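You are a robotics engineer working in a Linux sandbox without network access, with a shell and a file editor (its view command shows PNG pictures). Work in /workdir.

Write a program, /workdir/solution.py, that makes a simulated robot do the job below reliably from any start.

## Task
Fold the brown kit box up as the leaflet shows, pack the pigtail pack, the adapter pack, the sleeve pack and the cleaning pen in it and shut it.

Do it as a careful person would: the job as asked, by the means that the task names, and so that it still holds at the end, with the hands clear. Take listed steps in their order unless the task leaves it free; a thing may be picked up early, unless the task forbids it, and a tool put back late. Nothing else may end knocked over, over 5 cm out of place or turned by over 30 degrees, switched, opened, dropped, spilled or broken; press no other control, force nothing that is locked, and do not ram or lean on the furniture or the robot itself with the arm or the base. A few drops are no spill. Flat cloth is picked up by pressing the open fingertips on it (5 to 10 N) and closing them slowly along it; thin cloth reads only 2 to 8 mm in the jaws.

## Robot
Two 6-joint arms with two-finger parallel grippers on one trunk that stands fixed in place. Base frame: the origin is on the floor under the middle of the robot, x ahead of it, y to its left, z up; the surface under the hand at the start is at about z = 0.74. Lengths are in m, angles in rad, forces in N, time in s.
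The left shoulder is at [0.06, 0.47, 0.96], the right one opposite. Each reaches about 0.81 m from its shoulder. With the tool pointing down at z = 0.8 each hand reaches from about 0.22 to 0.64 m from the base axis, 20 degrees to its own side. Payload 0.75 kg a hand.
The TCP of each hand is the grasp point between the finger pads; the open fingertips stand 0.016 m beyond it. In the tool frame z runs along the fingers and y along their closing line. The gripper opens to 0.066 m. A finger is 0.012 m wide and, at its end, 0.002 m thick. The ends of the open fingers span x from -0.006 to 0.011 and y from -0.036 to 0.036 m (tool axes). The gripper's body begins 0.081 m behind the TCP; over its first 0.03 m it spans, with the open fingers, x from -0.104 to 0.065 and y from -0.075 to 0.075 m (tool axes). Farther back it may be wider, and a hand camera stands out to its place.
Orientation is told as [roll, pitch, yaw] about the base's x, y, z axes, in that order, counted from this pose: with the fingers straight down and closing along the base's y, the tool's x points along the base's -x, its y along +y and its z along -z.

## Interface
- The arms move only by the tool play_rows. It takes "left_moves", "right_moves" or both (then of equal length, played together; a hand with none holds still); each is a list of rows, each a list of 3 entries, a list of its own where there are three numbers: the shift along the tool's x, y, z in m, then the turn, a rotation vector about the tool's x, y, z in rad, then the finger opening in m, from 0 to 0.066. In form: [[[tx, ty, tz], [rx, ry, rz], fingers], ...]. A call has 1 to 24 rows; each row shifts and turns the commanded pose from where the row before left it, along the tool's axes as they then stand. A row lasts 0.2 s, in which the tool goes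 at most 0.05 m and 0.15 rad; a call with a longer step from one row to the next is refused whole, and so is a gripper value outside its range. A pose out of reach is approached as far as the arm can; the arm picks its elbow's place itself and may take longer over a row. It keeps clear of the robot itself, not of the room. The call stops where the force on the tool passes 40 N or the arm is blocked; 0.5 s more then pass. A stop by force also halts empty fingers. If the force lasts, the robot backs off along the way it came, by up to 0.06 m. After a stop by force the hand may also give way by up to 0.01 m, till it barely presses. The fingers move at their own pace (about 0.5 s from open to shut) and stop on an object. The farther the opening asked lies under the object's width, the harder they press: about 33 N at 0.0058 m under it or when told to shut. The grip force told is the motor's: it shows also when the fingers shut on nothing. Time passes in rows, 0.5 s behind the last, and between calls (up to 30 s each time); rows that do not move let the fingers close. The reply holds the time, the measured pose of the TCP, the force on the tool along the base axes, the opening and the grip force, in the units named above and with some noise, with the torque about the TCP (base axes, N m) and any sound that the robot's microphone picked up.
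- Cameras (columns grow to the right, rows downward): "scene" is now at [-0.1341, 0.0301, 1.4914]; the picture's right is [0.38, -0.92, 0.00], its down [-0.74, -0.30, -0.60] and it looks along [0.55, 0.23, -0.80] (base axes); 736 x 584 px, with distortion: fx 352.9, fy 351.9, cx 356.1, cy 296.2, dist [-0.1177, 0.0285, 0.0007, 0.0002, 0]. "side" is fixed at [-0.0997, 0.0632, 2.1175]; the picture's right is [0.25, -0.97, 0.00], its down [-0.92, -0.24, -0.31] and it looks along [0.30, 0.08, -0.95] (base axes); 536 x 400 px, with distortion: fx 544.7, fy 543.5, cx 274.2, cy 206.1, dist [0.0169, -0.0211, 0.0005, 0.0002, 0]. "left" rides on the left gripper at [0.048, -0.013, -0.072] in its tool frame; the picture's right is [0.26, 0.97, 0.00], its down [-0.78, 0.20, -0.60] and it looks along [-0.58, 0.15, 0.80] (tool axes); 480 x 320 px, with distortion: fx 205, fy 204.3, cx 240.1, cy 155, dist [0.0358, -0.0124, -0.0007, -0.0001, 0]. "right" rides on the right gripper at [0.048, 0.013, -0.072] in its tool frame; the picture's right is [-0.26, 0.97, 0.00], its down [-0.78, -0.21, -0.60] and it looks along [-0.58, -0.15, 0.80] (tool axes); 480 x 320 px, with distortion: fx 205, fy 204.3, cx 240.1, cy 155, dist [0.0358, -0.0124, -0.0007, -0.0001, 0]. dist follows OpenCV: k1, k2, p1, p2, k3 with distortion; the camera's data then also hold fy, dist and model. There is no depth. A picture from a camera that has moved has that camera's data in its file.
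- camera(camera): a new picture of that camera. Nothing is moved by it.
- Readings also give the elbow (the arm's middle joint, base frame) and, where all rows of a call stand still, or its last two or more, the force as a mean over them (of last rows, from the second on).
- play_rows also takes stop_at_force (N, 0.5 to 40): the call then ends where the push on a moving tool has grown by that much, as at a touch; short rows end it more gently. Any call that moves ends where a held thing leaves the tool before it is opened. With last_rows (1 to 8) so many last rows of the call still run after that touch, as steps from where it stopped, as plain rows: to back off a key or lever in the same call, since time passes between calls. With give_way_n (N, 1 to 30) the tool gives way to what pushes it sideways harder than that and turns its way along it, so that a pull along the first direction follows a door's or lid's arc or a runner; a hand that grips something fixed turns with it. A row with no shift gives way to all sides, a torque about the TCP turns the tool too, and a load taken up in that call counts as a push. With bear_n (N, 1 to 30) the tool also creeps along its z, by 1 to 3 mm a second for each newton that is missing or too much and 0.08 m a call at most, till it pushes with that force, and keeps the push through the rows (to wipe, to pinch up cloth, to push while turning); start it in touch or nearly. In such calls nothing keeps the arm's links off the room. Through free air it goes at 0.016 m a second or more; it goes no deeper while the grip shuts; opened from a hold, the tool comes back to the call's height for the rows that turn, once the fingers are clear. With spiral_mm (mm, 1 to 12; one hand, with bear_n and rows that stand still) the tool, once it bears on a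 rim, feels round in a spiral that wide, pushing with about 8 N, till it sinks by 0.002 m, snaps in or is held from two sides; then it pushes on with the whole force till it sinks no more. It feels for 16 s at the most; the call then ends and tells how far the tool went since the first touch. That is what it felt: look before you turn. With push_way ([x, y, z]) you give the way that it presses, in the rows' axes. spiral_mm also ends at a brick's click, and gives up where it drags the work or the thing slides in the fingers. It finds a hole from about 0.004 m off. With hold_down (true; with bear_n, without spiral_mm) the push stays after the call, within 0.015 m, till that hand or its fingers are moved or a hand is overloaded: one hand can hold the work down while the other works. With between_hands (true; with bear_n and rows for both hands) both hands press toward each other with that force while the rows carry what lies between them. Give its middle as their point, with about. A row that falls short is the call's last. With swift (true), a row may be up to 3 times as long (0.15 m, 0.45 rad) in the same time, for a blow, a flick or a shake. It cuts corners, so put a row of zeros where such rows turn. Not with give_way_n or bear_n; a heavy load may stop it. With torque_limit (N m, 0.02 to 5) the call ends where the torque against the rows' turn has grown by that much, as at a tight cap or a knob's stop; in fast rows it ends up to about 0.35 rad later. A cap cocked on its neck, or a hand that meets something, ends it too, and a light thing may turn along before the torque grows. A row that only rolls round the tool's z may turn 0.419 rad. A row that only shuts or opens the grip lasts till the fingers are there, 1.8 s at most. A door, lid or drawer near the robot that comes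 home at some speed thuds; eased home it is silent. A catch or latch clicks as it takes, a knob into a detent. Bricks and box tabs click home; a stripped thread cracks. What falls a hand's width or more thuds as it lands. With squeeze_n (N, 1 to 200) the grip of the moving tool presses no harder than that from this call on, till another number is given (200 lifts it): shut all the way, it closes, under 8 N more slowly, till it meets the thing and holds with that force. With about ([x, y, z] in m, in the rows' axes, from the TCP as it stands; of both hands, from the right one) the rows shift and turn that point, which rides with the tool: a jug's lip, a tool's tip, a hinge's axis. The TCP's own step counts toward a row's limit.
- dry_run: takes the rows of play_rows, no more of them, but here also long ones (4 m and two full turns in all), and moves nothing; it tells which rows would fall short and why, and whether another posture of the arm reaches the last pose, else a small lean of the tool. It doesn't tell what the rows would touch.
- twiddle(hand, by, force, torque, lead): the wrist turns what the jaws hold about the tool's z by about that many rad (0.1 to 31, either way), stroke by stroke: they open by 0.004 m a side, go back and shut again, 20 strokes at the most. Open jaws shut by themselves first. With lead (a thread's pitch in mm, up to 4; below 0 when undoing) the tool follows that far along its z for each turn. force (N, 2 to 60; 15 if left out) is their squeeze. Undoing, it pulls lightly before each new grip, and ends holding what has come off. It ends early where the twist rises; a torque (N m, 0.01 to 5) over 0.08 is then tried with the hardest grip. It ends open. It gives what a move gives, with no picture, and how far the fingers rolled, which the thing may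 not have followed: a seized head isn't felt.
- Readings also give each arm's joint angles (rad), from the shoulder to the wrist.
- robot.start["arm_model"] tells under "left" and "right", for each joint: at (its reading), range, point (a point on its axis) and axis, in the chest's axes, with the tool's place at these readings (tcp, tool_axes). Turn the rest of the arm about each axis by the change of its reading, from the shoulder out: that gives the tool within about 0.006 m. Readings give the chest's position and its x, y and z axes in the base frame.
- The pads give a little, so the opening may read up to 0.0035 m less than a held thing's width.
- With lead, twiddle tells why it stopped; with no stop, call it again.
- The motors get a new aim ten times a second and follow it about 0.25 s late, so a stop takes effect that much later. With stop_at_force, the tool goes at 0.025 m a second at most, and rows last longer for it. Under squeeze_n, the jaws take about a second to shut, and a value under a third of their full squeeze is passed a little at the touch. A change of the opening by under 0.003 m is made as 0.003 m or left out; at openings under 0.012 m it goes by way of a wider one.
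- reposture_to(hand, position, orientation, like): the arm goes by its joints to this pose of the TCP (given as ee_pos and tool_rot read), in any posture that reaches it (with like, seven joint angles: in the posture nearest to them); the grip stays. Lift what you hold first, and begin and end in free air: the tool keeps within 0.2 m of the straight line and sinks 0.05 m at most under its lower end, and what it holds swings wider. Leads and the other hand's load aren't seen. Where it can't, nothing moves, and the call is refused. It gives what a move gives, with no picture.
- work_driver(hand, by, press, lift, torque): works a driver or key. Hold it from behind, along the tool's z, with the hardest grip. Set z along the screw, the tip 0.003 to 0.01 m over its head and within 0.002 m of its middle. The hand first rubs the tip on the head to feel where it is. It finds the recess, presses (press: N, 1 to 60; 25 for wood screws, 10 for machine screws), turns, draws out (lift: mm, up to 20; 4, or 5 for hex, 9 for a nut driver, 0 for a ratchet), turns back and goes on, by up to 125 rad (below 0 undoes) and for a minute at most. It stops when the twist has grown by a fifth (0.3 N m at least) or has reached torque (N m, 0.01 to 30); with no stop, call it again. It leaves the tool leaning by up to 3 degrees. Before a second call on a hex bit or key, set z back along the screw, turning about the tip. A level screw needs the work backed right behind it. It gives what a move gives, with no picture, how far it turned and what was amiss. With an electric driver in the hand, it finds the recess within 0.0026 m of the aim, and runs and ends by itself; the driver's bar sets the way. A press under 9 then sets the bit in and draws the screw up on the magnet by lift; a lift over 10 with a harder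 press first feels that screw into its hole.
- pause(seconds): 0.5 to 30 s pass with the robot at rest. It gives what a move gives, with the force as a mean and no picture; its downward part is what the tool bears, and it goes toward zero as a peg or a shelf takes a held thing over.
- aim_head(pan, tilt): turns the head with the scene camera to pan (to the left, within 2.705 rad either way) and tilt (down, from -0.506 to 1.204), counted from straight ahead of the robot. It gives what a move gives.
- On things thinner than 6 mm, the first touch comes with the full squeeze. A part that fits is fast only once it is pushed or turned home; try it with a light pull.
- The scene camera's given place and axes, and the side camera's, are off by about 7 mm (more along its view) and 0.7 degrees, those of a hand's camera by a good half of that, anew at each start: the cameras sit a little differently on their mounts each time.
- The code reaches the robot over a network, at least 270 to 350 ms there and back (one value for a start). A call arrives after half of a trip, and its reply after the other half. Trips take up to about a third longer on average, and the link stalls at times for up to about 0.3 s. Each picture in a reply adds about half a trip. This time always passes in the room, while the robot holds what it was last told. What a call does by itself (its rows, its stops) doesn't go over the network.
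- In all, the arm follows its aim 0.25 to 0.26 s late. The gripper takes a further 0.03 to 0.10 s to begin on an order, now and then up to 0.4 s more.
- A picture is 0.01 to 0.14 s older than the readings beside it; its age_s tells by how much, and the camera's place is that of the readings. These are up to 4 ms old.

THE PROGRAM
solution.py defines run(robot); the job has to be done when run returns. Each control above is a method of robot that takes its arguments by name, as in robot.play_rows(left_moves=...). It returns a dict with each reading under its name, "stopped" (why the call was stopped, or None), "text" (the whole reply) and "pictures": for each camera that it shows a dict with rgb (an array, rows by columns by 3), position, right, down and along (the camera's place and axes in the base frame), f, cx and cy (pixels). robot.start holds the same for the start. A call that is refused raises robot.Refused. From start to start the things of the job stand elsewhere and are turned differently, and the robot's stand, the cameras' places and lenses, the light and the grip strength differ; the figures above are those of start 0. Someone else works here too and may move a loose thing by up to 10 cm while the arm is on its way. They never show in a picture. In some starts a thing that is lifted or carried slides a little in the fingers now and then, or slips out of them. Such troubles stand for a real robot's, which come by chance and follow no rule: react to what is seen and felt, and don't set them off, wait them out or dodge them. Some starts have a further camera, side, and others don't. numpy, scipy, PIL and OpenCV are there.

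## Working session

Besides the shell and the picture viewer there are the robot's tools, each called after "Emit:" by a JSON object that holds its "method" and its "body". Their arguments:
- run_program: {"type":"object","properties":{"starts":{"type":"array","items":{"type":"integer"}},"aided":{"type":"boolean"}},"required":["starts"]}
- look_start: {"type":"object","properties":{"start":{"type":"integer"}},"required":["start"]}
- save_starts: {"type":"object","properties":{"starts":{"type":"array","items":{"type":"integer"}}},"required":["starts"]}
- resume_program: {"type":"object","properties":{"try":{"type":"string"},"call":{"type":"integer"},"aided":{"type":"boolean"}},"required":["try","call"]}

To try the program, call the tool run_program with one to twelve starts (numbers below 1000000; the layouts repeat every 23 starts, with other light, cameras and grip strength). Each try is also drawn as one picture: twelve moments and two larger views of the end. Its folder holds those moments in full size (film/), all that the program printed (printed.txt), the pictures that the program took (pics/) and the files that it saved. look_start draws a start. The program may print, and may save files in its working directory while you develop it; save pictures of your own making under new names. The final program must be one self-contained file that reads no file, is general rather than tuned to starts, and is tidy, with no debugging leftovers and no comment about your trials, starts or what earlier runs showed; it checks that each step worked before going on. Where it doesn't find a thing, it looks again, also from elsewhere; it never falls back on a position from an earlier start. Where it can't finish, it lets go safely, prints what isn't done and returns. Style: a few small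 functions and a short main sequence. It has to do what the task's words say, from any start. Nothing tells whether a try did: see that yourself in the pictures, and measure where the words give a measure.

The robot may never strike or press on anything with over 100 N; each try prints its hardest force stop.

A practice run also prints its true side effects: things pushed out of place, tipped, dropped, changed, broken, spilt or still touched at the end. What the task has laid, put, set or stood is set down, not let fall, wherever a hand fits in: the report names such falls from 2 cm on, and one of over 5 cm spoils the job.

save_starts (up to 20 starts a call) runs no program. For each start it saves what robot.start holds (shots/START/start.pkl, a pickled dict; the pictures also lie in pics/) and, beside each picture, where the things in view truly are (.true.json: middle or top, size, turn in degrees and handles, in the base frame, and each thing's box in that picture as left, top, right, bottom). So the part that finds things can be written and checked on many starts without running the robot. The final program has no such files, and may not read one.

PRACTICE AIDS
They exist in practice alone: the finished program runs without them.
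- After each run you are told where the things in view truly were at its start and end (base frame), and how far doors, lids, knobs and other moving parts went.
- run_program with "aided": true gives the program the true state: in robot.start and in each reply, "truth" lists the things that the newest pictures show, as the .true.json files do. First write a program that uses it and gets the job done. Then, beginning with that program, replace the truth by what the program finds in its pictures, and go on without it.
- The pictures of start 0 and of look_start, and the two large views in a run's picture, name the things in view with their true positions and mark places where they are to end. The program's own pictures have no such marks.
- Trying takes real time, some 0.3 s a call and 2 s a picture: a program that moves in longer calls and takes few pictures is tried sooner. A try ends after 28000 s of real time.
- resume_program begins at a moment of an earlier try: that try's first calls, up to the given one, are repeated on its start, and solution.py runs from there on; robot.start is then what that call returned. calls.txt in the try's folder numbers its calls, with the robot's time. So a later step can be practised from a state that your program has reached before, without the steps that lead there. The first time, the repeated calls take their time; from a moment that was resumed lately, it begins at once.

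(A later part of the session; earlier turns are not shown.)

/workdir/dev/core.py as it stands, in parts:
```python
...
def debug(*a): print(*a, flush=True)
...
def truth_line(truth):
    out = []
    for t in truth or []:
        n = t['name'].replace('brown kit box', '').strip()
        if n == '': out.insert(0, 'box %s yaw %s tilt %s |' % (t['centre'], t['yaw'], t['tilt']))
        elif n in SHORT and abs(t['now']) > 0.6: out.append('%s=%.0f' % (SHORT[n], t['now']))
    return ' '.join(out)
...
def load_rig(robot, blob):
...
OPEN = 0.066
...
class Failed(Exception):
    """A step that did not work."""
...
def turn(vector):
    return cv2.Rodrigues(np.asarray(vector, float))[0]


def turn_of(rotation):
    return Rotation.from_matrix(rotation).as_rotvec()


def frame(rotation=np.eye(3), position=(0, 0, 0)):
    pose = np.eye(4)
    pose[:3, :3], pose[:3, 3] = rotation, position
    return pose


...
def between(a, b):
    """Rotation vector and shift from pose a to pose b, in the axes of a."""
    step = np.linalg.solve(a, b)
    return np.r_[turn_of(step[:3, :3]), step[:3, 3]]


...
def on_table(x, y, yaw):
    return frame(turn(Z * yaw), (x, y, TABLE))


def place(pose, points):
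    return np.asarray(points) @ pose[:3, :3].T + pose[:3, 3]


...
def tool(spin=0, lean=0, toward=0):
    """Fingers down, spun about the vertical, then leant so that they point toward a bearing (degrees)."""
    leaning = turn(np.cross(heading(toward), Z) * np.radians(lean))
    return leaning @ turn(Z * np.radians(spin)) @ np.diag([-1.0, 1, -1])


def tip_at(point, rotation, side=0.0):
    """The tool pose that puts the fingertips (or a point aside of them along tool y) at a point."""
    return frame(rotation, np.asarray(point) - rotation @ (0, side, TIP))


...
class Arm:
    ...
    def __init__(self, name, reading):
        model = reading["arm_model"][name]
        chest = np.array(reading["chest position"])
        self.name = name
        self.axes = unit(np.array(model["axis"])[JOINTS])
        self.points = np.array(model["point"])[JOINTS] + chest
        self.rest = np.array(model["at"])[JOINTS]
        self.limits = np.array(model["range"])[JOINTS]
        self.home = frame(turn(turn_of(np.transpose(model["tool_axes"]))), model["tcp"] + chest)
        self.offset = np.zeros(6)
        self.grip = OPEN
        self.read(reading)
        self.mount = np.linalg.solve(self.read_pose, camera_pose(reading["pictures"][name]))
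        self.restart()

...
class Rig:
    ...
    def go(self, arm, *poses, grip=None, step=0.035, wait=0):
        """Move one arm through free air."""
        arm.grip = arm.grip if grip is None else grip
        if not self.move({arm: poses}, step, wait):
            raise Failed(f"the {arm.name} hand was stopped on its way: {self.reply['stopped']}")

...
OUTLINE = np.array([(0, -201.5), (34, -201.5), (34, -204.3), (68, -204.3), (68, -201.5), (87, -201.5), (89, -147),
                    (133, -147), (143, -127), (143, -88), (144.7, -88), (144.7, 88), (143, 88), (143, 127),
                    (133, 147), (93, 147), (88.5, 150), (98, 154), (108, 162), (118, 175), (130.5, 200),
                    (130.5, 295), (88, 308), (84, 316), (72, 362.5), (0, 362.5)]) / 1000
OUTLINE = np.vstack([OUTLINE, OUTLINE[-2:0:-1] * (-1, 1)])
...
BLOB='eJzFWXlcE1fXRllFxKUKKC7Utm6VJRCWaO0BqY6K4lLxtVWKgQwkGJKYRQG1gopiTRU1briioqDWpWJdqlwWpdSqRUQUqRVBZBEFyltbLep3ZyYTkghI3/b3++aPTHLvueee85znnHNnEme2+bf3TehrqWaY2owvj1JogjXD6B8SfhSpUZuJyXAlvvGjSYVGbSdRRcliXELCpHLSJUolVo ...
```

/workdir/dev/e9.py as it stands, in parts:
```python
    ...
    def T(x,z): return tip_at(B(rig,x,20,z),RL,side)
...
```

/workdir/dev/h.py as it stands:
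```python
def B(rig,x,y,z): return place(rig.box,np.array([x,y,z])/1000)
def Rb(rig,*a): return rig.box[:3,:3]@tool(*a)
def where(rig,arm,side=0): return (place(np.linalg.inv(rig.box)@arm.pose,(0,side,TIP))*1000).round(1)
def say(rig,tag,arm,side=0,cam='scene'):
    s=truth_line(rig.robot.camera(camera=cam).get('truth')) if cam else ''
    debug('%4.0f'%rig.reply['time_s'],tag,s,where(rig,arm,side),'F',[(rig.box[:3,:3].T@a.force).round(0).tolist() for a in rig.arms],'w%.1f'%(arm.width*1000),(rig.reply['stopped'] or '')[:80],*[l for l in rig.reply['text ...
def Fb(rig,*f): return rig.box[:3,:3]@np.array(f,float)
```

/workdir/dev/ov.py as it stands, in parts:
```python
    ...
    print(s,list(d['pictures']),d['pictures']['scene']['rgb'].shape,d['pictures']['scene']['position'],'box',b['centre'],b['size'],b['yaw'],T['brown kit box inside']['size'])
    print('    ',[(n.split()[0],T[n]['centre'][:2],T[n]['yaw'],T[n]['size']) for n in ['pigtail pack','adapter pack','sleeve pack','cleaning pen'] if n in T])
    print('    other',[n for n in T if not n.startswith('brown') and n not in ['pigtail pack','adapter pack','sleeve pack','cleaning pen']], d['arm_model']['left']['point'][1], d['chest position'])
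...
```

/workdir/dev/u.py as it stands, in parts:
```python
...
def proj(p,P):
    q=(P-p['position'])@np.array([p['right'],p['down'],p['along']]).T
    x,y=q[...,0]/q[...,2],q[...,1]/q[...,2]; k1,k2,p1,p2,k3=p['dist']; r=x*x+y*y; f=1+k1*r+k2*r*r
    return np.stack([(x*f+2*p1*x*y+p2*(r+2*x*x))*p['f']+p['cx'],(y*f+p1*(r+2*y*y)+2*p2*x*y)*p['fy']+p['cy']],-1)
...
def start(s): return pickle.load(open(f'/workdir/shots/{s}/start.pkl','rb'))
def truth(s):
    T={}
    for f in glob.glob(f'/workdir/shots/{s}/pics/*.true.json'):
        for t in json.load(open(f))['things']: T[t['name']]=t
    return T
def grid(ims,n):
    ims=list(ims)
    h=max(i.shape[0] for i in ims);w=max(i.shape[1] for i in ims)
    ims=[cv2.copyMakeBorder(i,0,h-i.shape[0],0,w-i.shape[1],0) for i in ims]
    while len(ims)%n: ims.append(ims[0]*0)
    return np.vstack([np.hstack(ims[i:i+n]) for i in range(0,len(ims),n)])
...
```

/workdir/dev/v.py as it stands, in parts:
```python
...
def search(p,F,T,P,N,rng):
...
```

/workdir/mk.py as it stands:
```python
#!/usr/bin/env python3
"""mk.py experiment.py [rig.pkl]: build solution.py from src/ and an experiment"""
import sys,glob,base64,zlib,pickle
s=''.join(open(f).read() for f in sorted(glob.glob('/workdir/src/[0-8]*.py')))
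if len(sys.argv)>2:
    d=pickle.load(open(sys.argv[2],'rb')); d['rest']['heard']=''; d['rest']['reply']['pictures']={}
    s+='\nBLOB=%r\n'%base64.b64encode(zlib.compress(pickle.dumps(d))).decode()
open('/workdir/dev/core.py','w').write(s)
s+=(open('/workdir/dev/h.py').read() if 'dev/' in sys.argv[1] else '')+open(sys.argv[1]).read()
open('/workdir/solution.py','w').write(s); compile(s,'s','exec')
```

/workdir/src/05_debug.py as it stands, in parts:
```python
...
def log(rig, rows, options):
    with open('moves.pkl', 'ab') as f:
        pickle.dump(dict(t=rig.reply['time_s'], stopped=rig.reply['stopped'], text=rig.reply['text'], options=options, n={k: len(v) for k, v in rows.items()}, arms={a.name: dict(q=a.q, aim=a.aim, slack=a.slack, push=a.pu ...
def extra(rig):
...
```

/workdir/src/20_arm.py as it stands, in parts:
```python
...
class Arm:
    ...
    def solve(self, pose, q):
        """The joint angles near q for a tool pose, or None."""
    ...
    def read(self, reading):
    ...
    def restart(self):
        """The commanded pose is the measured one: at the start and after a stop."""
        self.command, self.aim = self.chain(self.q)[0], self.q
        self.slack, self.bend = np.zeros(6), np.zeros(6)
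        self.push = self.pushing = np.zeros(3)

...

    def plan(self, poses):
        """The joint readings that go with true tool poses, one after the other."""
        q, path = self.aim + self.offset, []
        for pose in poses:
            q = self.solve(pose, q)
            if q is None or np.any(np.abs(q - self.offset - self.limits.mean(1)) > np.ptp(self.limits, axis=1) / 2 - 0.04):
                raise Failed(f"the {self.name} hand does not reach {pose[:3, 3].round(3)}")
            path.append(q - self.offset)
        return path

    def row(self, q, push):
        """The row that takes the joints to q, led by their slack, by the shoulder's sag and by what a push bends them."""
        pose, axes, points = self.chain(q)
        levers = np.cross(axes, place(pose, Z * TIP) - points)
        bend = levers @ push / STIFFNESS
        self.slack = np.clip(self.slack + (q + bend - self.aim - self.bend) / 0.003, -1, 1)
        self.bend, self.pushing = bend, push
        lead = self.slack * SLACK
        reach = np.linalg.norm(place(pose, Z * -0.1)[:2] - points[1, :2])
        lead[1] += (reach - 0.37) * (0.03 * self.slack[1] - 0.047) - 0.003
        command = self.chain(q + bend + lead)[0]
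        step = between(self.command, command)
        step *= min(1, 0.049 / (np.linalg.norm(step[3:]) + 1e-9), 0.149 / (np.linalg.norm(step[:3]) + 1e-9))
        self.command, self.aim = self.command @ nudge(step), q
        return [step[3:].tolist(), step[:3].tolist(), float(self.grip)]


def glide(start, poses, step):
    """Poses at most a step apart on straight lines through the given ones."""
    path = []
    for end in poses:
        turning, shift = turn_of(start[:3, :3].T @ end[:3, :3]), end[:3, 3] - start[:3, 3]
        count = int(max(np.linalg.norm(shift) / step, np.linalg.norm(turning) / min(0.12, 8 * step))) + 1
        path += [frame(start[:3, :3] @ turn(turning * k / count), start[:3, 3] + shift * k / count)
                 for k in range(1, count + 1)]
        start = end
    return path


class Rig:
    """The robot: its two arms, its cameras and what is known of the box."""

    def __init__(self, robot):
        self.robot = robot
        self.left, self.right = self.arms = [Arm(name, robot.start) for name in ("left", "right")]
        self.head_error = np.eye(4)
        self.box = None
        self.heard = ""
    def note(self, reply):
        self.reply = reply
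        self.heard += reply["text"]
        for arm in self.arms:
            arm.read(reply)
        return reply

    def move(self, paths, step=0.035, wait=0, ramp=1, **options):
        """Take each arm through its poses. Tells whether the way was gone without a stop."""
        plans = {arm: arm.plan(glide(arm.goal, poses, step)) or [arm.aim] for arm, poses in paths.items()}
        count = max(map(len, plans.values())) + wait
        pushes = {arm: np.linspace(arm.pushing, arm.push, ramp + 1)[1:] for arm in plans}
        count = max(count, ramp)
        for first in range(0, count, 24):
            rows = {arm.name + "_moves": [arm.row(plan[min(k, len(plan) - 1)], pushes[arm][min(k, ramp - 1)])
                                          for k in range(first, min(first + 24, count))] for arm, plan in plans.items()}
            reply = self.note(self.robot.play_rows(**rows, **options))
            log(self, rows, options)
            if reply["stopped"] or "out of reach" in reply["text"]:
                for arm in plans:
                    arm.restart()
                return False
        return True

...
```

```bash
cd /workdir/dev; cat > lay.py <<'E'
from u import *
from core import *
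ims=[]
for s in range(23):
    S=start(s); T=truth(s)
    cell=0.003; xs=np.arange(0.80,0.02,-cell); ys=np.arange(0.75,-0.5,-cell)
    G=np.stack([*np.meshgrid(xs,ys,indexing='ij'),np.full((len(xs),len(ys)),.74)],-1)
    p=S['pictures'].get('side',S['pictures']['scene'])
    uv=proj(p,G).astype(np.float32); im=cv2.remap(p['rgb'][...,::-1].copy(),uv[...,0],uv[...,1],1)
    px=lambda P:np.c_[(ys[0]-P[:,1])/cell,(xs[0]-P[:,0])/cell].round().astype(np.int32)
    b=T['brown kit box']; box=on_table(*b['centre'][:2],np.radians(b['yaw']))
    cv2.polylines(im,[px(place(box,np.c_[OUTLINE,0*OUTLINE[:,0]]))],True,(0,0,255),1)
    for n in ('pigtail pack','adapter pack','sleeve pack','cleaning pen'):
        if n in T:
            t=T[n]; c=np.array([[1,1,0],[1,-1,0],[-1,-1,0],[-1,1,0]])*np.array(t['size'])/2
            cv2.polylines(im,[px(place(on_table(*t['centre'][:2],np.radians(t['yaw'])),c))],True,(255,0,255),1)
    for y in (0,): cv2.polylines(im,[px(np.array([[0,y],[.8,y]]))],False,(0,255,255),1)
    for x in (.16,.55): cv2.polylines(im,[px(np.array([[x,-.5],[x,.75]]))],False,(0,255,255),1)
    cv2.putText(im,'%d %.2f %.2f %d'%(s,*b['centre'][:2],b['yaw']),(3,16),0,.55,(0,255,0),2); ims.append(im)
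cv2.imwrite('a.png',grid(ims,4))
E
python3 lay.py
```

```text
(no output)
```

View /workdir/dev/a.png

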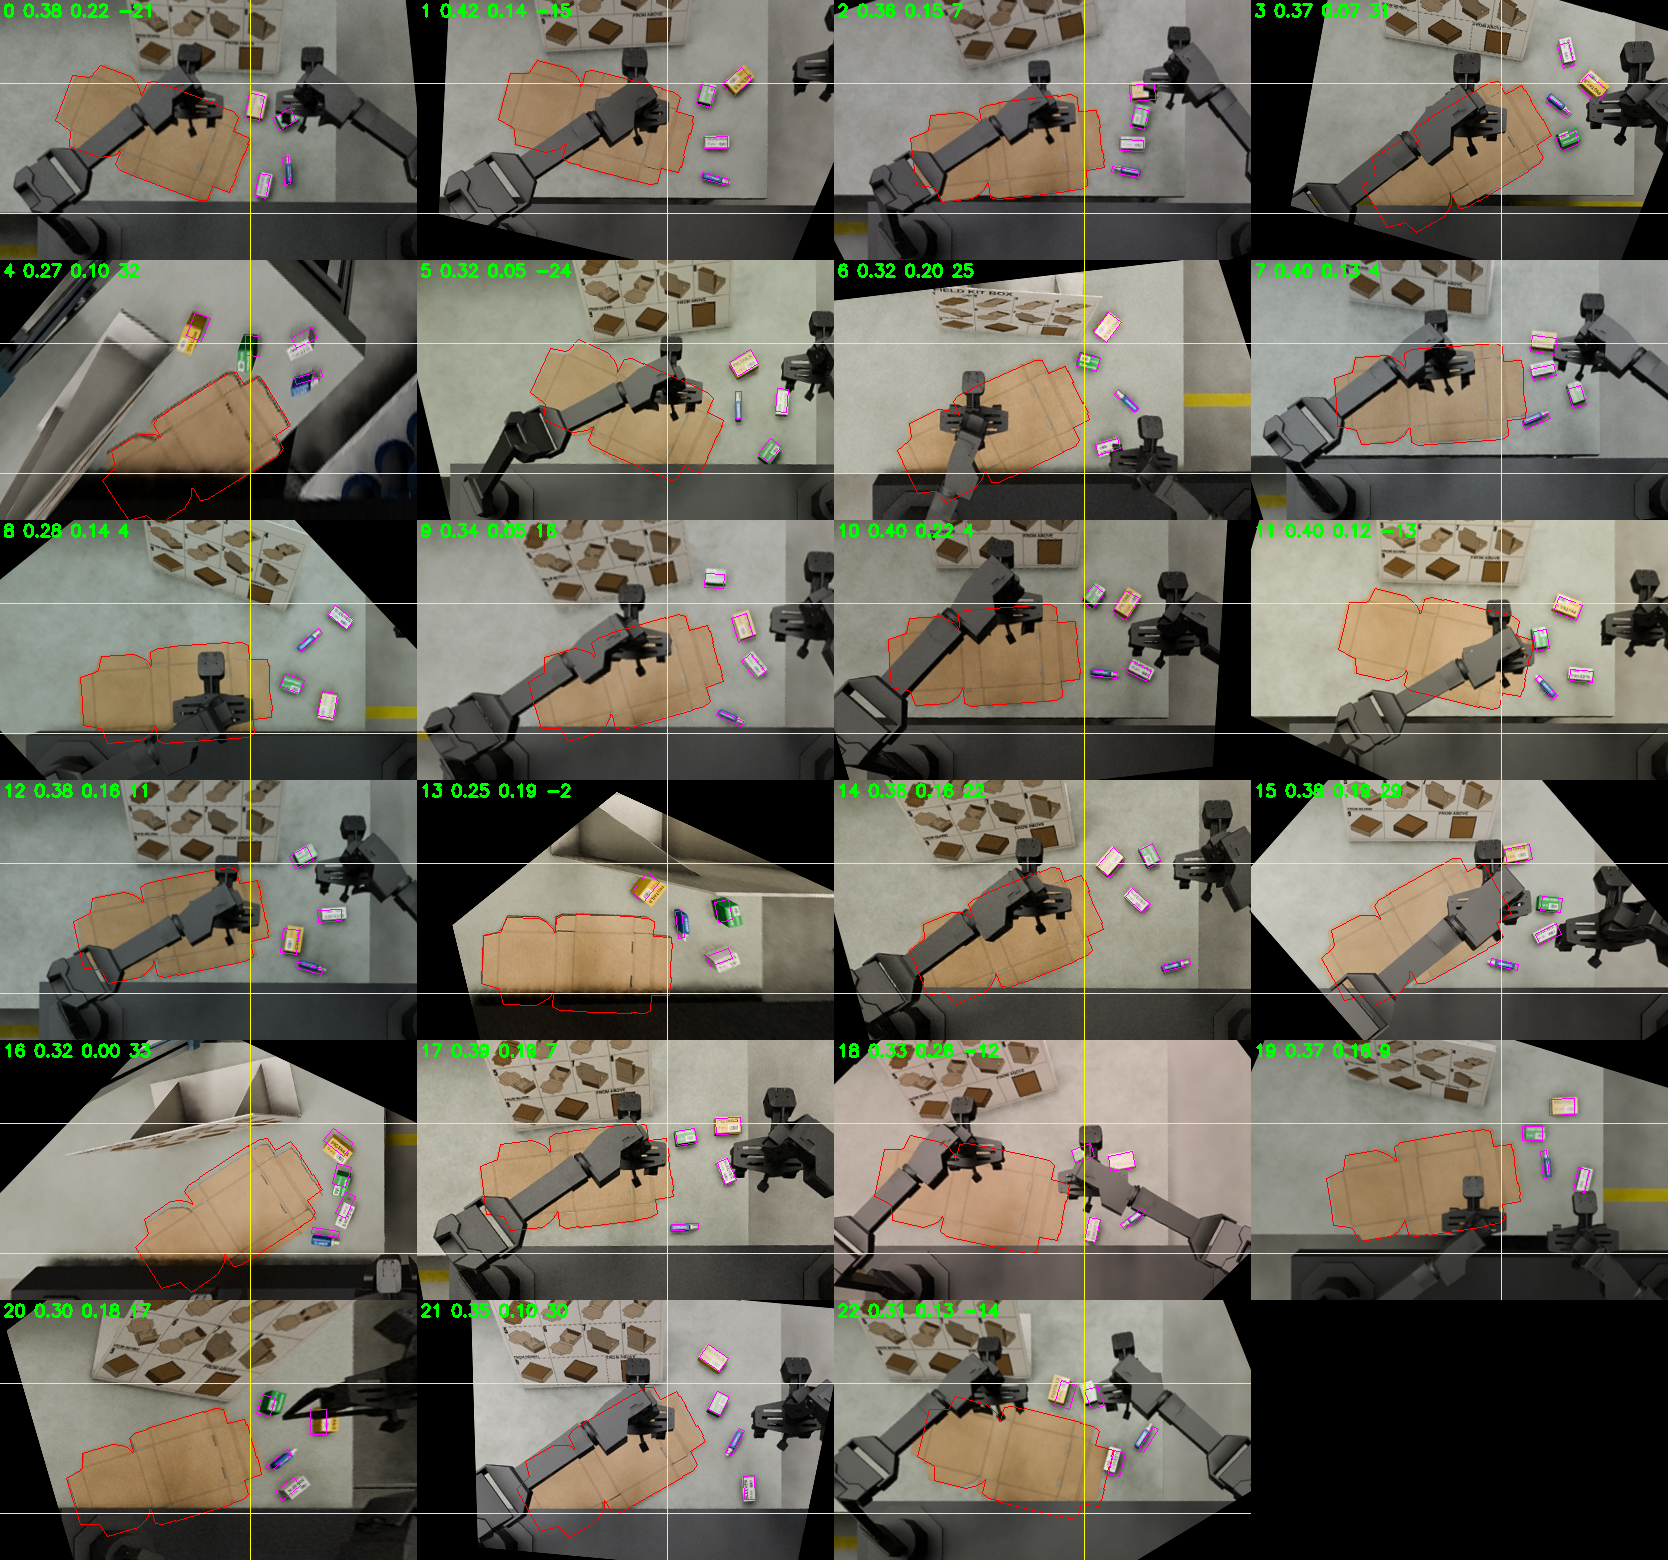

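```bash
cd /workdir; cat > dev/e10.py <<'E'
def rows_to(start,poses):
    out=[]
    for p in poses:
        s=between(start,p); out.append([s[3:].tolist(),s[:3].tolist(),0.066]); start=p
    return out
def run(robot):
    rig=load_rig(robot,BLOB); L,R=rig.arms
    RL=tool(-90,8,0)
    r=robot.dry_run(left_moves=rows_to(L.command,[tip_at((.3,.15,.9),RL,-.033),tip_at((.3,.15,.742),RL,-.033),tip_at((.18,.15,.742),RL,-.033)]))
    debug(r.keys()); debug(r['text'])
    r=robot.dry_run(left_moves=rows_to(L.command,[tip_at((.35,.25,.75),tool())]*2),right_moves=rows_to(R.command,[tip_at((.35,-.1,.75),tool(0,30,90)),tip_at((.35,.15,.75),tool(0,30,90))]))
    debug(r['text'])
    r=robot.dry_run(left_moves=rows_to(L.command,[tip_at((.35,.1,.75),tool())]*2),right_moves=rows_to(R.command,[tip_at((.35,-.1,.75),tool(0,30,90)),tip_at((.35,.08,.75),tool(0,30,90))]))
    debug(r['text'])
E
./mk.py dev/e10.py dev/rig7.pkl
```

```text
(no output)
```

Emit:
{"method": "resume_program", "body": {"try": "007_start7", "call": 29}}

```text
start 7: the program ran to its end; ended at 54 s after 3 calls; force stops 0; side effects: none; picture: runs/018_start7/film.png
truly, at the start (base frame, m): brown kit box middle [0.398, 0.134, 0.741], turned 4.0 degrees; pigtail pack middle [0.546, -0.128, 0.75], turned 83.0 degrees; brown kit box inside top [0.398, 0.136, 0.743], turned 4.0 degrees; adapter pack middle [0.391, -0.226, 0.751], turned 18.0 degrees; sleeve pack middle [0.463, -0.126, 0.749], turned 102.0 degrees; cleaning pen middle [0.318, -0.105, 0.749], turned -67.0 degrees; brown kit box left side middle [0.28, 0.125, 0.741], turned to 0.0 degrees (shut 90.0, open 0.0); brown kit box inner wall middle [0.411, -0.043, 0.741], turned to -0.0 degrees (shut 90.0, open 0.0); brown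 kit box left back ear middle [0.271, 0.242, 0.741], turned to 0.0 degrees (shut 90.0, open 0.0); brown kit box back wall middle [0.389, 0.252, 0.741], turned to -0.0 degrees (shut 90.0, open 0.0); brown kit box left front ear middle [0.289, 0.008, 0.741], turned to -0.0 degrees (shut 90.0, open 0.0); brown kit box wall top middle [0.409, -0.013, 0.741], turned to -0.0 degrees (shut 90.0, open 0.0); brown kit box front wall middle [0.407, 0.016, 0.741], turned to -0.0 degrees (shut 90.0, open 0.0); brown kit box right side middle [0.515, 0.143, 0.741], turned to 0.0 degrees (shut 90.0, open 0.0); brown kit box right back ear middle [0.506, 0.261, 0.741], turned to 0.0 degrees (shut 90.0, open 0.0); brown kit box left lid wing middle [0.272, 0.36, 0.741], turned to 0.0 degrees (shut 90.0, open 0.0)
truly, at the end (base frame, m): brown kit box middle [0.398, 0.134, 0.741], turned 4.0 degrees; pigtail pack middle [0.546, -0.128, 0.75], turned 83.0 degrees; brown kit box inside top [0.398, 0.136, 0.743], turned 4.0 degrees; adapter pack middle [0.391, -0.226, 0.751], turned 18.0 degrees; sleeve pack middle [0.463, -0.126, 0.749], turned 102.0 degrees; cleaning pen middle [0.318, -0.105, 0.749], turned -67.0 degrees; brown kit box left lid wing middle [0.272, 0.36, 0.741], turned to 0.0 degrees (shut 90.0, open 0.0); brown kit box left back ear middle [0.271, 0.242, 0.741], turned to 0.0 degrees (shut 90.0, open 0.0); brown kit box lid middle [0.38, 0.365, 0.741], turned to 0.0 degrees (shut 90.0, open 0.0); brown kit box lid flap middle [0.371, 0.473, 0.741], turned to 0.0 degrees (shut 90.0, open 0.0); brown kit box back wall middle [0.389, 0.252, 0.741], turned to -0.0 degrees (shut 90.0, open 0.0); brown kit box left side middle [0.28, 0.125, 0.741], turned to 0.0 degrees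 (shut 90.0, open 0.0); brown kit box right lid wing middle [0.487, 0.377, 0.741], turned to 0.0 degrees (shut 90.0, open 0.0); brown kit box right back ear middle [0.506, 0.261, 0.741], turned to 0.0 degrees (shut 90.0, open 0.0)
truly, parts that move: brown kit box left side turns from 90 (shut) to 0 (open) degrees: 0 at the start, 0 to 0 on the way, 0 at the end; brown kit box inner wall turns from 90 (shut) to 0 (open) degrees: -0 at the start, -0 to -0 on the way, -0 at the end; brown kit box left back ear turns from 90 (shut) to 0 (open) degrees: 0 at the start, 0 to 0 on the way, 0 at the end; brown kit box back wall turns from 90 (shut) to 0 (open) degrees: -0 at the start, -0 to -0 on the way, -0 at the end; brown kit box left front ear turns from 90 (shut) to 0 (open) degrees: -0 at the start, -0 to -0 on the way, -0 at the end; brown kit box wall top turns from 90 (shut) to 0 (open) degrees: -0 at the start, -0 to -0 on the way, -0 at the end; brown kit box front wall turns from 90 (shut) to 0 (open) degrees: -0 at the start, -0 to -0 on the way, -0 at the end; brown kit box right side turns from 90 (shut) to 0 (open) degrees: 0 at the start, 0 to 0 on the way, 0 at the end
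dict_keys(['stopped', 'text', 'left hand would fall short', 'pictures'])
left hand would fall short: row 3 (row 3: the arm would meet the robot's body; short by 0.052 m and 0.0 rad; no clear posture reaches the last pose from here)
every row is in reach
every row is in reach
```

```bash
cd /workdir; cat > dev/e10.py <<'E'
import re
def rows_to(start,poses):
    out=[]
    for p in poses:
        s=between(start,p); out.append([s[3:].tolist(),s[:3].tolist(),0.066]); start=p
    return out
def probe(robot,arm,poses):
    t=robot.dry_run(**{arm.name+'_moves':rows_to(arm.command,poses)})['text']
    m=re.search(r'row (\d+): ([^;]*); short by ([\d.]+) m',t)
    return (int(m.group(1)),m.group(2)[-22:],float(m.group(3))) if m else t
def run(robot):
    rig=load_rig(robot,BLOB); L,R=rig.arms
    for spin,lean,toward in ((-90,0,0),(-90,8,0),(-90,20,0),(-90,-10,0),(90,0,0),(0,0,0),(0,20,0),(-45,0,0),(-90,25,-90),(-90,-25,-90),(0,25,-90)):
        out=[]
        for z in (.742,.76,.78,.80):
            RL=tool(spin,lean,toward)
            r=probe(robot,L,[tip_at((.3,.15,.9),RL),tip_at((.35,.15,z),RL),tip_at((.1,.15,z),RL)])
            out.append(round(.1+r[2],3) if r[0]==3 and 'body' in r[1] else r)
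        debug(spin,lean,toward,out)
    rig.go(R,tip_at((.35,.0,.85),tool(0,30,90)),tip_at((.35,.05,.77),tool(0,30,90)))
    for spin,lean,toward in ((-90,0,0),(90,0,0),(0,0,0),(0,25,-90),(-90,25,-90)):
        RL=tool(spin,lean,toward)
        debug(spin,lean,probe(robot,L,[tip_at((.3,.3,.9),RL),tip_at((.35,.3,.77),RL),tip_at((.35,.0,.77),RL)]))
E
./mk.py dev/e10.py dev/rig7.pkl
```

```text
(no output)
```

Emit:
{"method": "resume_program", "body": {"try": "007_start7", "call": 29}}

```text
start 7: the program ran to its end; ended at 72 s after 50 calls; force stops 0; side effects: none; picture: runs/019_start7/film.png
truly, at the start (base frame, m): brown kit box middle [0.398, 0.134, 0.741], turned 4.0 degrees; pigtail pack middle [0.546, -0.128, 0.75], turned 83.0 degrees; brown kit box inside top [0.398, 0.136, 0.743], turned 4.0 degrees; adapter pack middle [0.391, -0.226, 0.751], turned 18.0 degrees; sleeve pack middle [0.463, -0.126, 0.749], turned 102.0 degrees; cleaning pen middle [0.318, -0.105, 0.749], turned -67.0 degrees; brown kit box left side middle [0.28, 0.125, 0.741], turned to 0.0 degrees (shut 90.0, open 0.0); brown kit box inner wall middle [0.411, -0.043, 0.741], turned to -0.0 degrees (shut 90.0, open 0.0); brown kit box left back ear middle [0.271, 0.242, 0.741], turned to 0.0 degrees (shut 90.0, open 0.0); brown kit box back wall middle [0.389, 0.252, 0.741], turned to -0.0 degrees (shut 90.0, open 0.0); brown kit box left front ear middle [0.289, 0.008, 0.741], turned to -0.0 degrees (shut 90.0, open 0.0); brown kit box wall top middle [0.409, -0.013, 0.741], turned to -0.0 degrees (shut 90.0, open 0.0); brown kit box front wall middle [0.407, 0.016, 0.741], turned to -0.0 degrees (shut 90.0, open 0.0); brown kit box right side middle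 [0.515, 0.143, 0.741], turned to 0.0 degrees (shut 90.0, open 0.0); brown kit box right back ear middle [0.506, 0.261, 0.741], turned to 0.0 degrees (shut 90.0, open 0.0); brown kit box left lid wing middle [0.272, 0.36, 0.741], turned to 0.0 degrees (shut 90.0, open 0.0)
truly, at the end (base frame, m): brown kit box middle [0.398, 0.134, 0.741], turned 4.0 degrees; pigtail pack middle [0.546, -0.128, 0.75], turned 83.0 degrees; brown kit box inside top [0.398, 0.136, 0.743], turned 4.0 degrees; adapter pack middle [0.391, -0.226, 0.751], turned 18.0 degrees; sleeve pack middle [0.463, -0.126, 0.749], turned 102.0 degrees; cleaning pen middle [0.318, -0.105, 0.749], turned -67.0 degrees; brown kit box left front ear middle [0.289, 0.008, 0.741], turned to -0.0 degrees (shut 90.0, open 0.0); brown kit box front wall middle [0.407, 0.016, 0.741], turned to -0.0 degrees (shut 90.0, open 0.0); brown kit box wall top middle [0.409, -0.013, 0.741], turned to -0.0 degrees (shut 90.0, open 0.0); brown kit box inner wall middle [0.411, -0.043, 0.741], turned to -0.0 degrees (shut 90.0, open 0.0); brown kit box left side middle [0.28, 0.125, 0.741], turned to 0.0 degrees (shut 90.0, open 0.0); brown kit box right front ear middle [0.524, 0.026, 0.741], turned to -0.0 degrees (shut 90.0, open 0.0); brown kit box right side middle [0.515, 0.143, 0.741], turned to 0.0 degrees (shut 90.0, open 0.0); brown kit box left back ear middle [0.271, 0.242, 0.741], turned to 0.0 degrees (shut 90.0, open 0.0); brown kit box back wall middle [0.389, 0.252, 0.741], turned to -0.0 degrees (shut 90.0, open 0.0); brown kit box right back ear middle [0.506, 0.261, 0.741], turned to 0.0 degrees (shut 90.0, open 0.0)
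truly, parts that move: brown kit box left side turns from 90 (shut) to 0 (open) degrees: 0 at the start, 0 to 0 on the way, 0 at the end; brown kit box inner wall turns from 90 (shut) to 0 (open) degrees: -0 at the start, -0 to -0 on the way, -0 at the end; brown kit box left back ear turns from 90 (shut) to 0 (open) degrees: 0 at the start, 0 to 0 on the way, 0 at the end; brown kit box back wall turns from 90 (shut) to 0 (open) degrees: -0 at the start, -0 to -0 on the way, -0 at the end; brown kit box left front ear turns from 90 (shut) to 0 (open) degrees: -0 at the start, -0 to -0 on the way, -0 at the end; brown kit box wall top turns from 90 (shut) to 0 (open) degrees: -0 at the start, -0 to -0 on the way, -0 at the end; brown kit box front wall turns from 90 (shut) to 0 (open) degrees: -0 at the start, -0 to -0 on the way, -0 at the end; brown kit box right side turns from 90 (shut) to 0 (open) degrees: 0 at the start, 0 to 0 on the way, 0 at the end
-90 0 0 [0.237, 0.235, 0.231, 0.222]
-90 8 0 [0.266, 0.247, 0.243, 0.232]
-90 20 0 [0.287, 0.281, 0.258, 0.248]
-90 -10 0 [0.226, 0.224, 0.221, 0.216]
90 0 0 [0.236, 0.236, 0.232, 0.223]
0 0 0 [0.231, 0.204, 0.193, 0.19]
0 20 0 [0.271, 0.268, 0.222, 0.203]
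-45 0 0 [0.237, 0.237, 0.227, 0.218]
-90 25 -90 [0.254, 0.237, 0.236, 0.228]
-90 -25 -90 [0.254, 0.237, 0.235, 0.227]
0 25 -90 [0.235, 0.204, 0.204, 0.201]
-90 0 (3, 'uld meet the other arm', 0.107)
90 0 (3, 'uld meet the other arm', 0.036)
0 0 (3, 'uld meet the other arm', 0.039)
0 25 (3, 'uld meet the other arm', 0.016)
-90 25 (3, 'uld meet the other arm', 0.051)
```

```bash
cd /workdir; python3 - <<'E'
s=open('src/20_arm.py').read()
a=s.index("    def plan(self, poses):"); b=s.index("    def row(self")
s=s[:a]+'''    def plan(self, marks, step):
        """Joint readings and pushes, row by row, on straight lines through marks: true tool poses, or (pose, push)."""
        start, pushed, q, path = self.goal, self.push, self.aim + self.offset, []
        for mark in marks:
            end, push = mark if isinstance(mark, tuple) else (mark, np.zeros(3))
            turning, shift = turn_of(start[:3, :3].T @ end[:3, :3]), end[:3, 3] - start[:3, 3]
            count = 1 + int(max(np.linalg.norm(shift) / step, np.linalg.norm(turning) / min(0.12, 8 * step),
                                np.linalg.norm(push - pushed) / 3.1))
            for part in np.arange(1, count + 1) / count:
                q = self.solve(frame(start[:3, :3] @ turn(turning * part), start[:3, 3] + shift * part), q)
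                if q is None or np.any(np.abs(q - self.offset - self.limits.mean(1)) > np.ptp(self.limits, axis=1) / 2 - 0.04):
                    raise Failed(f"the {self.name} hand does not reach {end[:3, 3].round(3)}")
                path.append((q - self.offset, pushed + (push - pushed) * part))
            start, pushed = end, push
        return path or [(self.aim, self.push)]

'''+s[b:]
a=s.index("def glide("); b=s.index("class Rig:")
s=s[:a]+s[b:]
s=s.replace("self.push = self.pushing = np.zeros(3)","self.push = np.zeros(3)").replace("self.bend, self.pushing = bend, push","self.bend, self.push = bend, push")
a=s.index("        plans = {arm:"); b=s.index("            reply = self.note(")
s=s[:a]+'''        plans = {arm: arm.plan(marks, step) for arm, marks in paths.items()}
        count = max(map(len, plans.values())) + wait
        for first in range(0, count, 24):
            rows = {arm.name + "_moves": [arm.row(*plan[min(k, len(plan) - 1)]) for k in range(first, min(first + 24, count))]
                    for arm, plan in plans.items()}
'''+s[b:]
s=s.replace("wait=0, ramp=1, **options","wait=0, **options")
open('src/20_arm.py','w').write(s)
s=open('src/05_debug.py').read()
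s=s.replace("push=a.pushing","push=a.push")
open('src/05_debug.py','w').write(s)
E
cat > dev/e11.py <<'E'
def run(robot):
    rig=load_rig(robot,BLOB); L,R=rig.arms
    RR=Rb(rig,0,35,90)
    rig.go(R,tip_at(B(rig,0,-50,100),RR),tip_at(B(rig,0,-50,12),RR),grip=0)
    rig.move({R:[tip_at(B(rig,0,-50,3),RR),(tip_at(B(rig,0,-50,3),RR),Fb(rig,-2,0,-22))]},step=.004); say(rig,'hold',R,0,None)
    for lean in (8,0):
      for force in (4,8):
        for step in (.001,.003,.006):
            RL=Rb(rig,-90,lean,0); side=-0.033
            def T(x,z): return tip_at(B(rig,x,0,z),RL,side)
            def A(a,r=52): a=np.radians(a); return T(-91.5-r*np.cos(a),r*np.sin(a))
            rig.go(L,T(-153,20),T(-153,8),grip=OPEN)
            rig.move({L:[(T(-153,0),Fb(rig,0,0,-2)),(T(-144,0),Fb(rig,1,0,-2)),(T(-143.5,0),Fb(rig,force,0,-1))]},step=.003); e=where(rig,L,side)
            rig.move({L:[(A(a),Fb(rig,force,0,0)) for a in (5,10)]},step=step); say(rig,'lean %d force %d step %.3f %s'%(lean,force,step,e),L,side,'left')
E
./mk.py dev/e11.py dev/rig7.pkl
```

```text
(no output)
```

Emit:
{"method": "resume_program", "body": {"try": "007_start7", "call": 29, "aided": true}}

```text
start 7: the program ran to its end; ended at 143 s after 50 calls; force stops 0; side effects: kit box is still touched; picture: runs/020_start7/film.png
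truly, at the start (base frame, m): brown kit box middle [0.398, 0.134, 0.741], turned 4.0 degrees; pigtail pack middle [0.546, -0.128, 0.75], turned 83.0 degrees; brown kit box inside top [0.398, 0.136, 0.743], turned 4.0 degrees; adapter pack middle [0.391, -0.226, 0.751], turned 18.0 degrees; sleeve pack middle [0.463, -0.126, 0.749], turned 102.0 degrees; cleaning pen middle [0.318, -0.105, 0.749], turned -67.0 degrees; brown kit box left side middle [0.28, 0.125, 0.741], turned to 0.0 degrees (shut 90.0, open 0.0); brown kit box inner wall middle [0.411, -0.043, 0.741], turned to -0.0 degrees (shut 90.0, open 0.0); brown kit box left back ear middle [0.271, 0.242, 0.741], turned to 0.0 degrees (shut 90.0, open 0.0); brown kit box back wall middle [0.389, 0.252, 0.741], turned to -0.0 degrees (shut 90.0, open 0.0); brown kit box left front ear middle [0.289, 0.008, 0.741], turned to -0.0 degrees (shut 90.0, open 0.0); brown kit box wall top middle [0.409, -0.013, 0.741], turned to -0.0 degrees (shut 90.0, open 0.0); brown kit box front wall middle [0.407, 0.016, 0.741], turned to -0.0 degrees (shut 90.0, open 0.0); brown kit box right side middle [0.515, 0.143, 0.741], turned to 0.0 degrees (shut 90.0, open 0.0); brown kit box right back ear middle [0.506, 0.261, 0.741], turned to 0.0 degrees (shut 90.0, open 0.0); brown kit box left lid wing middle [0.272, 0.36, 0.741], turned to 0.0 degrees (shut 90.0, open 0.0)
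truly, at the end (base frame, m): brown kit box middle [0.397, 0.132, 0.741], turned 4.0 degrees; pigtail pack middle [0.546, -0.128, 0.75], turned 83.0 degrees; brown kit box inside top [0.397, 0.133, 0.743], turned 4.0 degrees; adapter pack middle [0.391, -0.226, 0.751], turned 18.0 degrees; sleeve pack middle [0.463, -0.126, 0.749], turned 102.0 degrees; cleaning pen middle [0.318, -0.105, 0.749], turned -67.0 degrees; brown kit box left side middle [0.279, 0.124, 0.741], turned to -0.0 degrees (shut 90.0, open 0.0); brown kit box front wall middle [0.405, 0.014, 0.742], turned to 0.0 degrees (shut 90.0, open 0.0); brown kit box wall top middle [0.407, -0.016, 0.742], turned to -0.0 degrees (shut 90.0, open 0.0); brown kit box inner wall middle [0.409, -0.045, 0.742], turned to -0.0 degrees (shut 90.0, open 0.0); brown kit box left back ear middle [0.272, 0.241, 0.742], turned to 0.0 degrees (shut 90.0, open 0.0); brown kit box right front ear middle [0.523, 0.022, 0.742], turned to 0.0 degrees (shut 90.0, open 0.0); brown kit box right side middle [0.515, 0.139, 0.742], turned to 0.0 degrees (shut 90.0, open 0.0); brown kit box left front ear middle [0.287, 0.007, 0.742], turned to 0.0 degrees (shut 90.0, open 0.0); brown kit box back wall middle [0.39, 0.25, 0.741], turned to 0.0 degrees (shut 90.0, open 0.0); brown kit box right back ear middle [0.507, 0.257, 0.742], turned to 0.0 degrees (shut 90.0, open 0.0)
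truly, parts that move: brown kit box left side turns from 90 (shut) to 0 (open) degrees: 0 at the start, 0 to 8.5 on the way, -0 at the end; brown kit box inner wall turns from 90 (shut) to 0 (open) degrees: -0 at the start, -0 to -0 on the way, -0 at the end; brown kit box left back ear turns from 90 (shut) to 0 (open) degrees: 0 at the start, 0 to 0 on the way, 0 at the end; brown kit box back wall turns from 90 (shut) to 0 (open) degrees: -0 at the start, -0 to -0 on the way, 0 at the end; brown kit box left front ear turns from 90 (shut) to 0 (open) degrees: -0 at the start, -0 to -0 on the way, 0 at the end; brown kit box wall top turns from 90 (shut) to 0 (open) degrees: -0 at the start, -0 to -0 on the way, -0 at the end; brown kit box front wall turns from 90 (shut) to 0 (open) degrees: -0 at the start, -0 to -0 on the way, 0 at the end; brown kit box right side turns from 90 (shut) to 0 (open) degrees: 0 at the start, 0 to 0 on the way, 0 at the end
  61 hold  [ -0.1 -51.3   2.5] F [[1.0, -1.0, 0.0], [9.0, 6.0, 24.0]] w0.0 
  69 lean 8 force 4 step 0.001 [-144.7    0.9   -0.4] box [0.397, 0.133, 0.741] yaw 4.0 tilt 0 | Ls=7 [-144.7    0.8    5.3] F [[-7.0, -2.0, -8.0], [10.0, 7.0, 24.0]] w66.0 
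  76 lean 8 force 4 step 0.003 [-144.8    0.9   -0.1] box [0.397, 0.133, 0.741] yaw 4.0 tilt 0 | Ls=8 [-144.5    0.6    7.3] F [[-7.0, -1.0, -8.0], [8.0, 6.0, 24.0]] w66.0 
  82 lean 8 force 4 step 0.006 [-144.8    0.4   -0.6] box [0.397, 0.133, 0.741] yaw 4.0 tilt 0 | Ls=7 [-144.7    0.3    5.9] F [[-7.0, -0.0, -8.0], [10.0, 8.0, 24.0]] w66.0 
  89 lean 8 force 8 step 0.001 [-144.6   -0.5   -0.2] box [0.397, 0.133, 0.741] yaw 4.0 tilt 0 | Ls=8 [-144.2   -0.1    6.7] F [[-11.0, -2.0, -7.0], [9.0, 7.0, 25.0]] w66.0 
  96 lean 8 force 8 step 0.003 [-144.1    0.7   -0.1] box [0.398, 0.133, 0.741] yaw 4.0 tilt 0 | Ls=7 [-144.     0.6    6. ] F [[-12.0, -1.0, -8.0], [8.0, 6.0, 24.0]] w66.0 
 102 lean 8 force 8 step 0.006 [-143.9   -0.1   -0.4] box [0.398, 0.132, 0.741] yaw 4.0 tilt 0 | Ls=8 [-143.5   -0.1    6.3] F [[-12.0, -3.0, -7.0], [8.0, 3.0, 25.0]] w66.0 
 110 lean 0 force 4 step 0.001 [-127.7    2.7    2.8] box [0.398, 0.132, 0.741] yaw 4.0 tilt 0 | [-125.6    2.    12. ] F [[1.0, -3.0, -6.0], [7.0, 4.0, 26.0]] w66.0 
 116 lean 0 force 4 step 0.003 [-125.4    1.9    3.4] box [0.398, 0.132, 0.741] yaw 4.0 tilt 0 | [-126.     3.    10.5] F [[1.0, -0.0, -6.0], [5.0, 2.0, 26.0]] w66.0 
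 122 lean 0 force 4 step 0.006 [-125.1    1.6    4. ] box [0.398, 0.132, 0.741] yaw 4.0 tilt 0 | [-124.8    0.9   12.9] F [[1.0, -4.0, -6.0], [5.0, 2.0, 26.0]] w66.0 
 129 lean 0 force 8 step 0.001 [-111.5    5.9    4.1] box [0.398, 0.132, 0.741] yaw 4.0 tilt 0 | [-111.5    6.7   12.2] F [[1.0, -1.0, -6.0], [5.0, 1.0, 26.0]] w66.0 
 136 lean 0 force 8 step 0.003 [-111.3    7.5    4.3] box [0.397, 0.132, 0.741] yaw 4.0 tilt 0 | [-110.4    7.4   12.5] F [[1.0, -2.0, -5.0], [5.0, 2.0, 27.0]] w66.0 
 142 lean 0 force 8 step 0.006 [-111.2    6.7    4.5] box [0.397, 0.132, 0.741] yaw 4.0 tilt 0 | [-110.8    6.8   12.4] F [[1.0, -2.0, -4.0], [6.0, 1.0, 27.0]] w66.0
```

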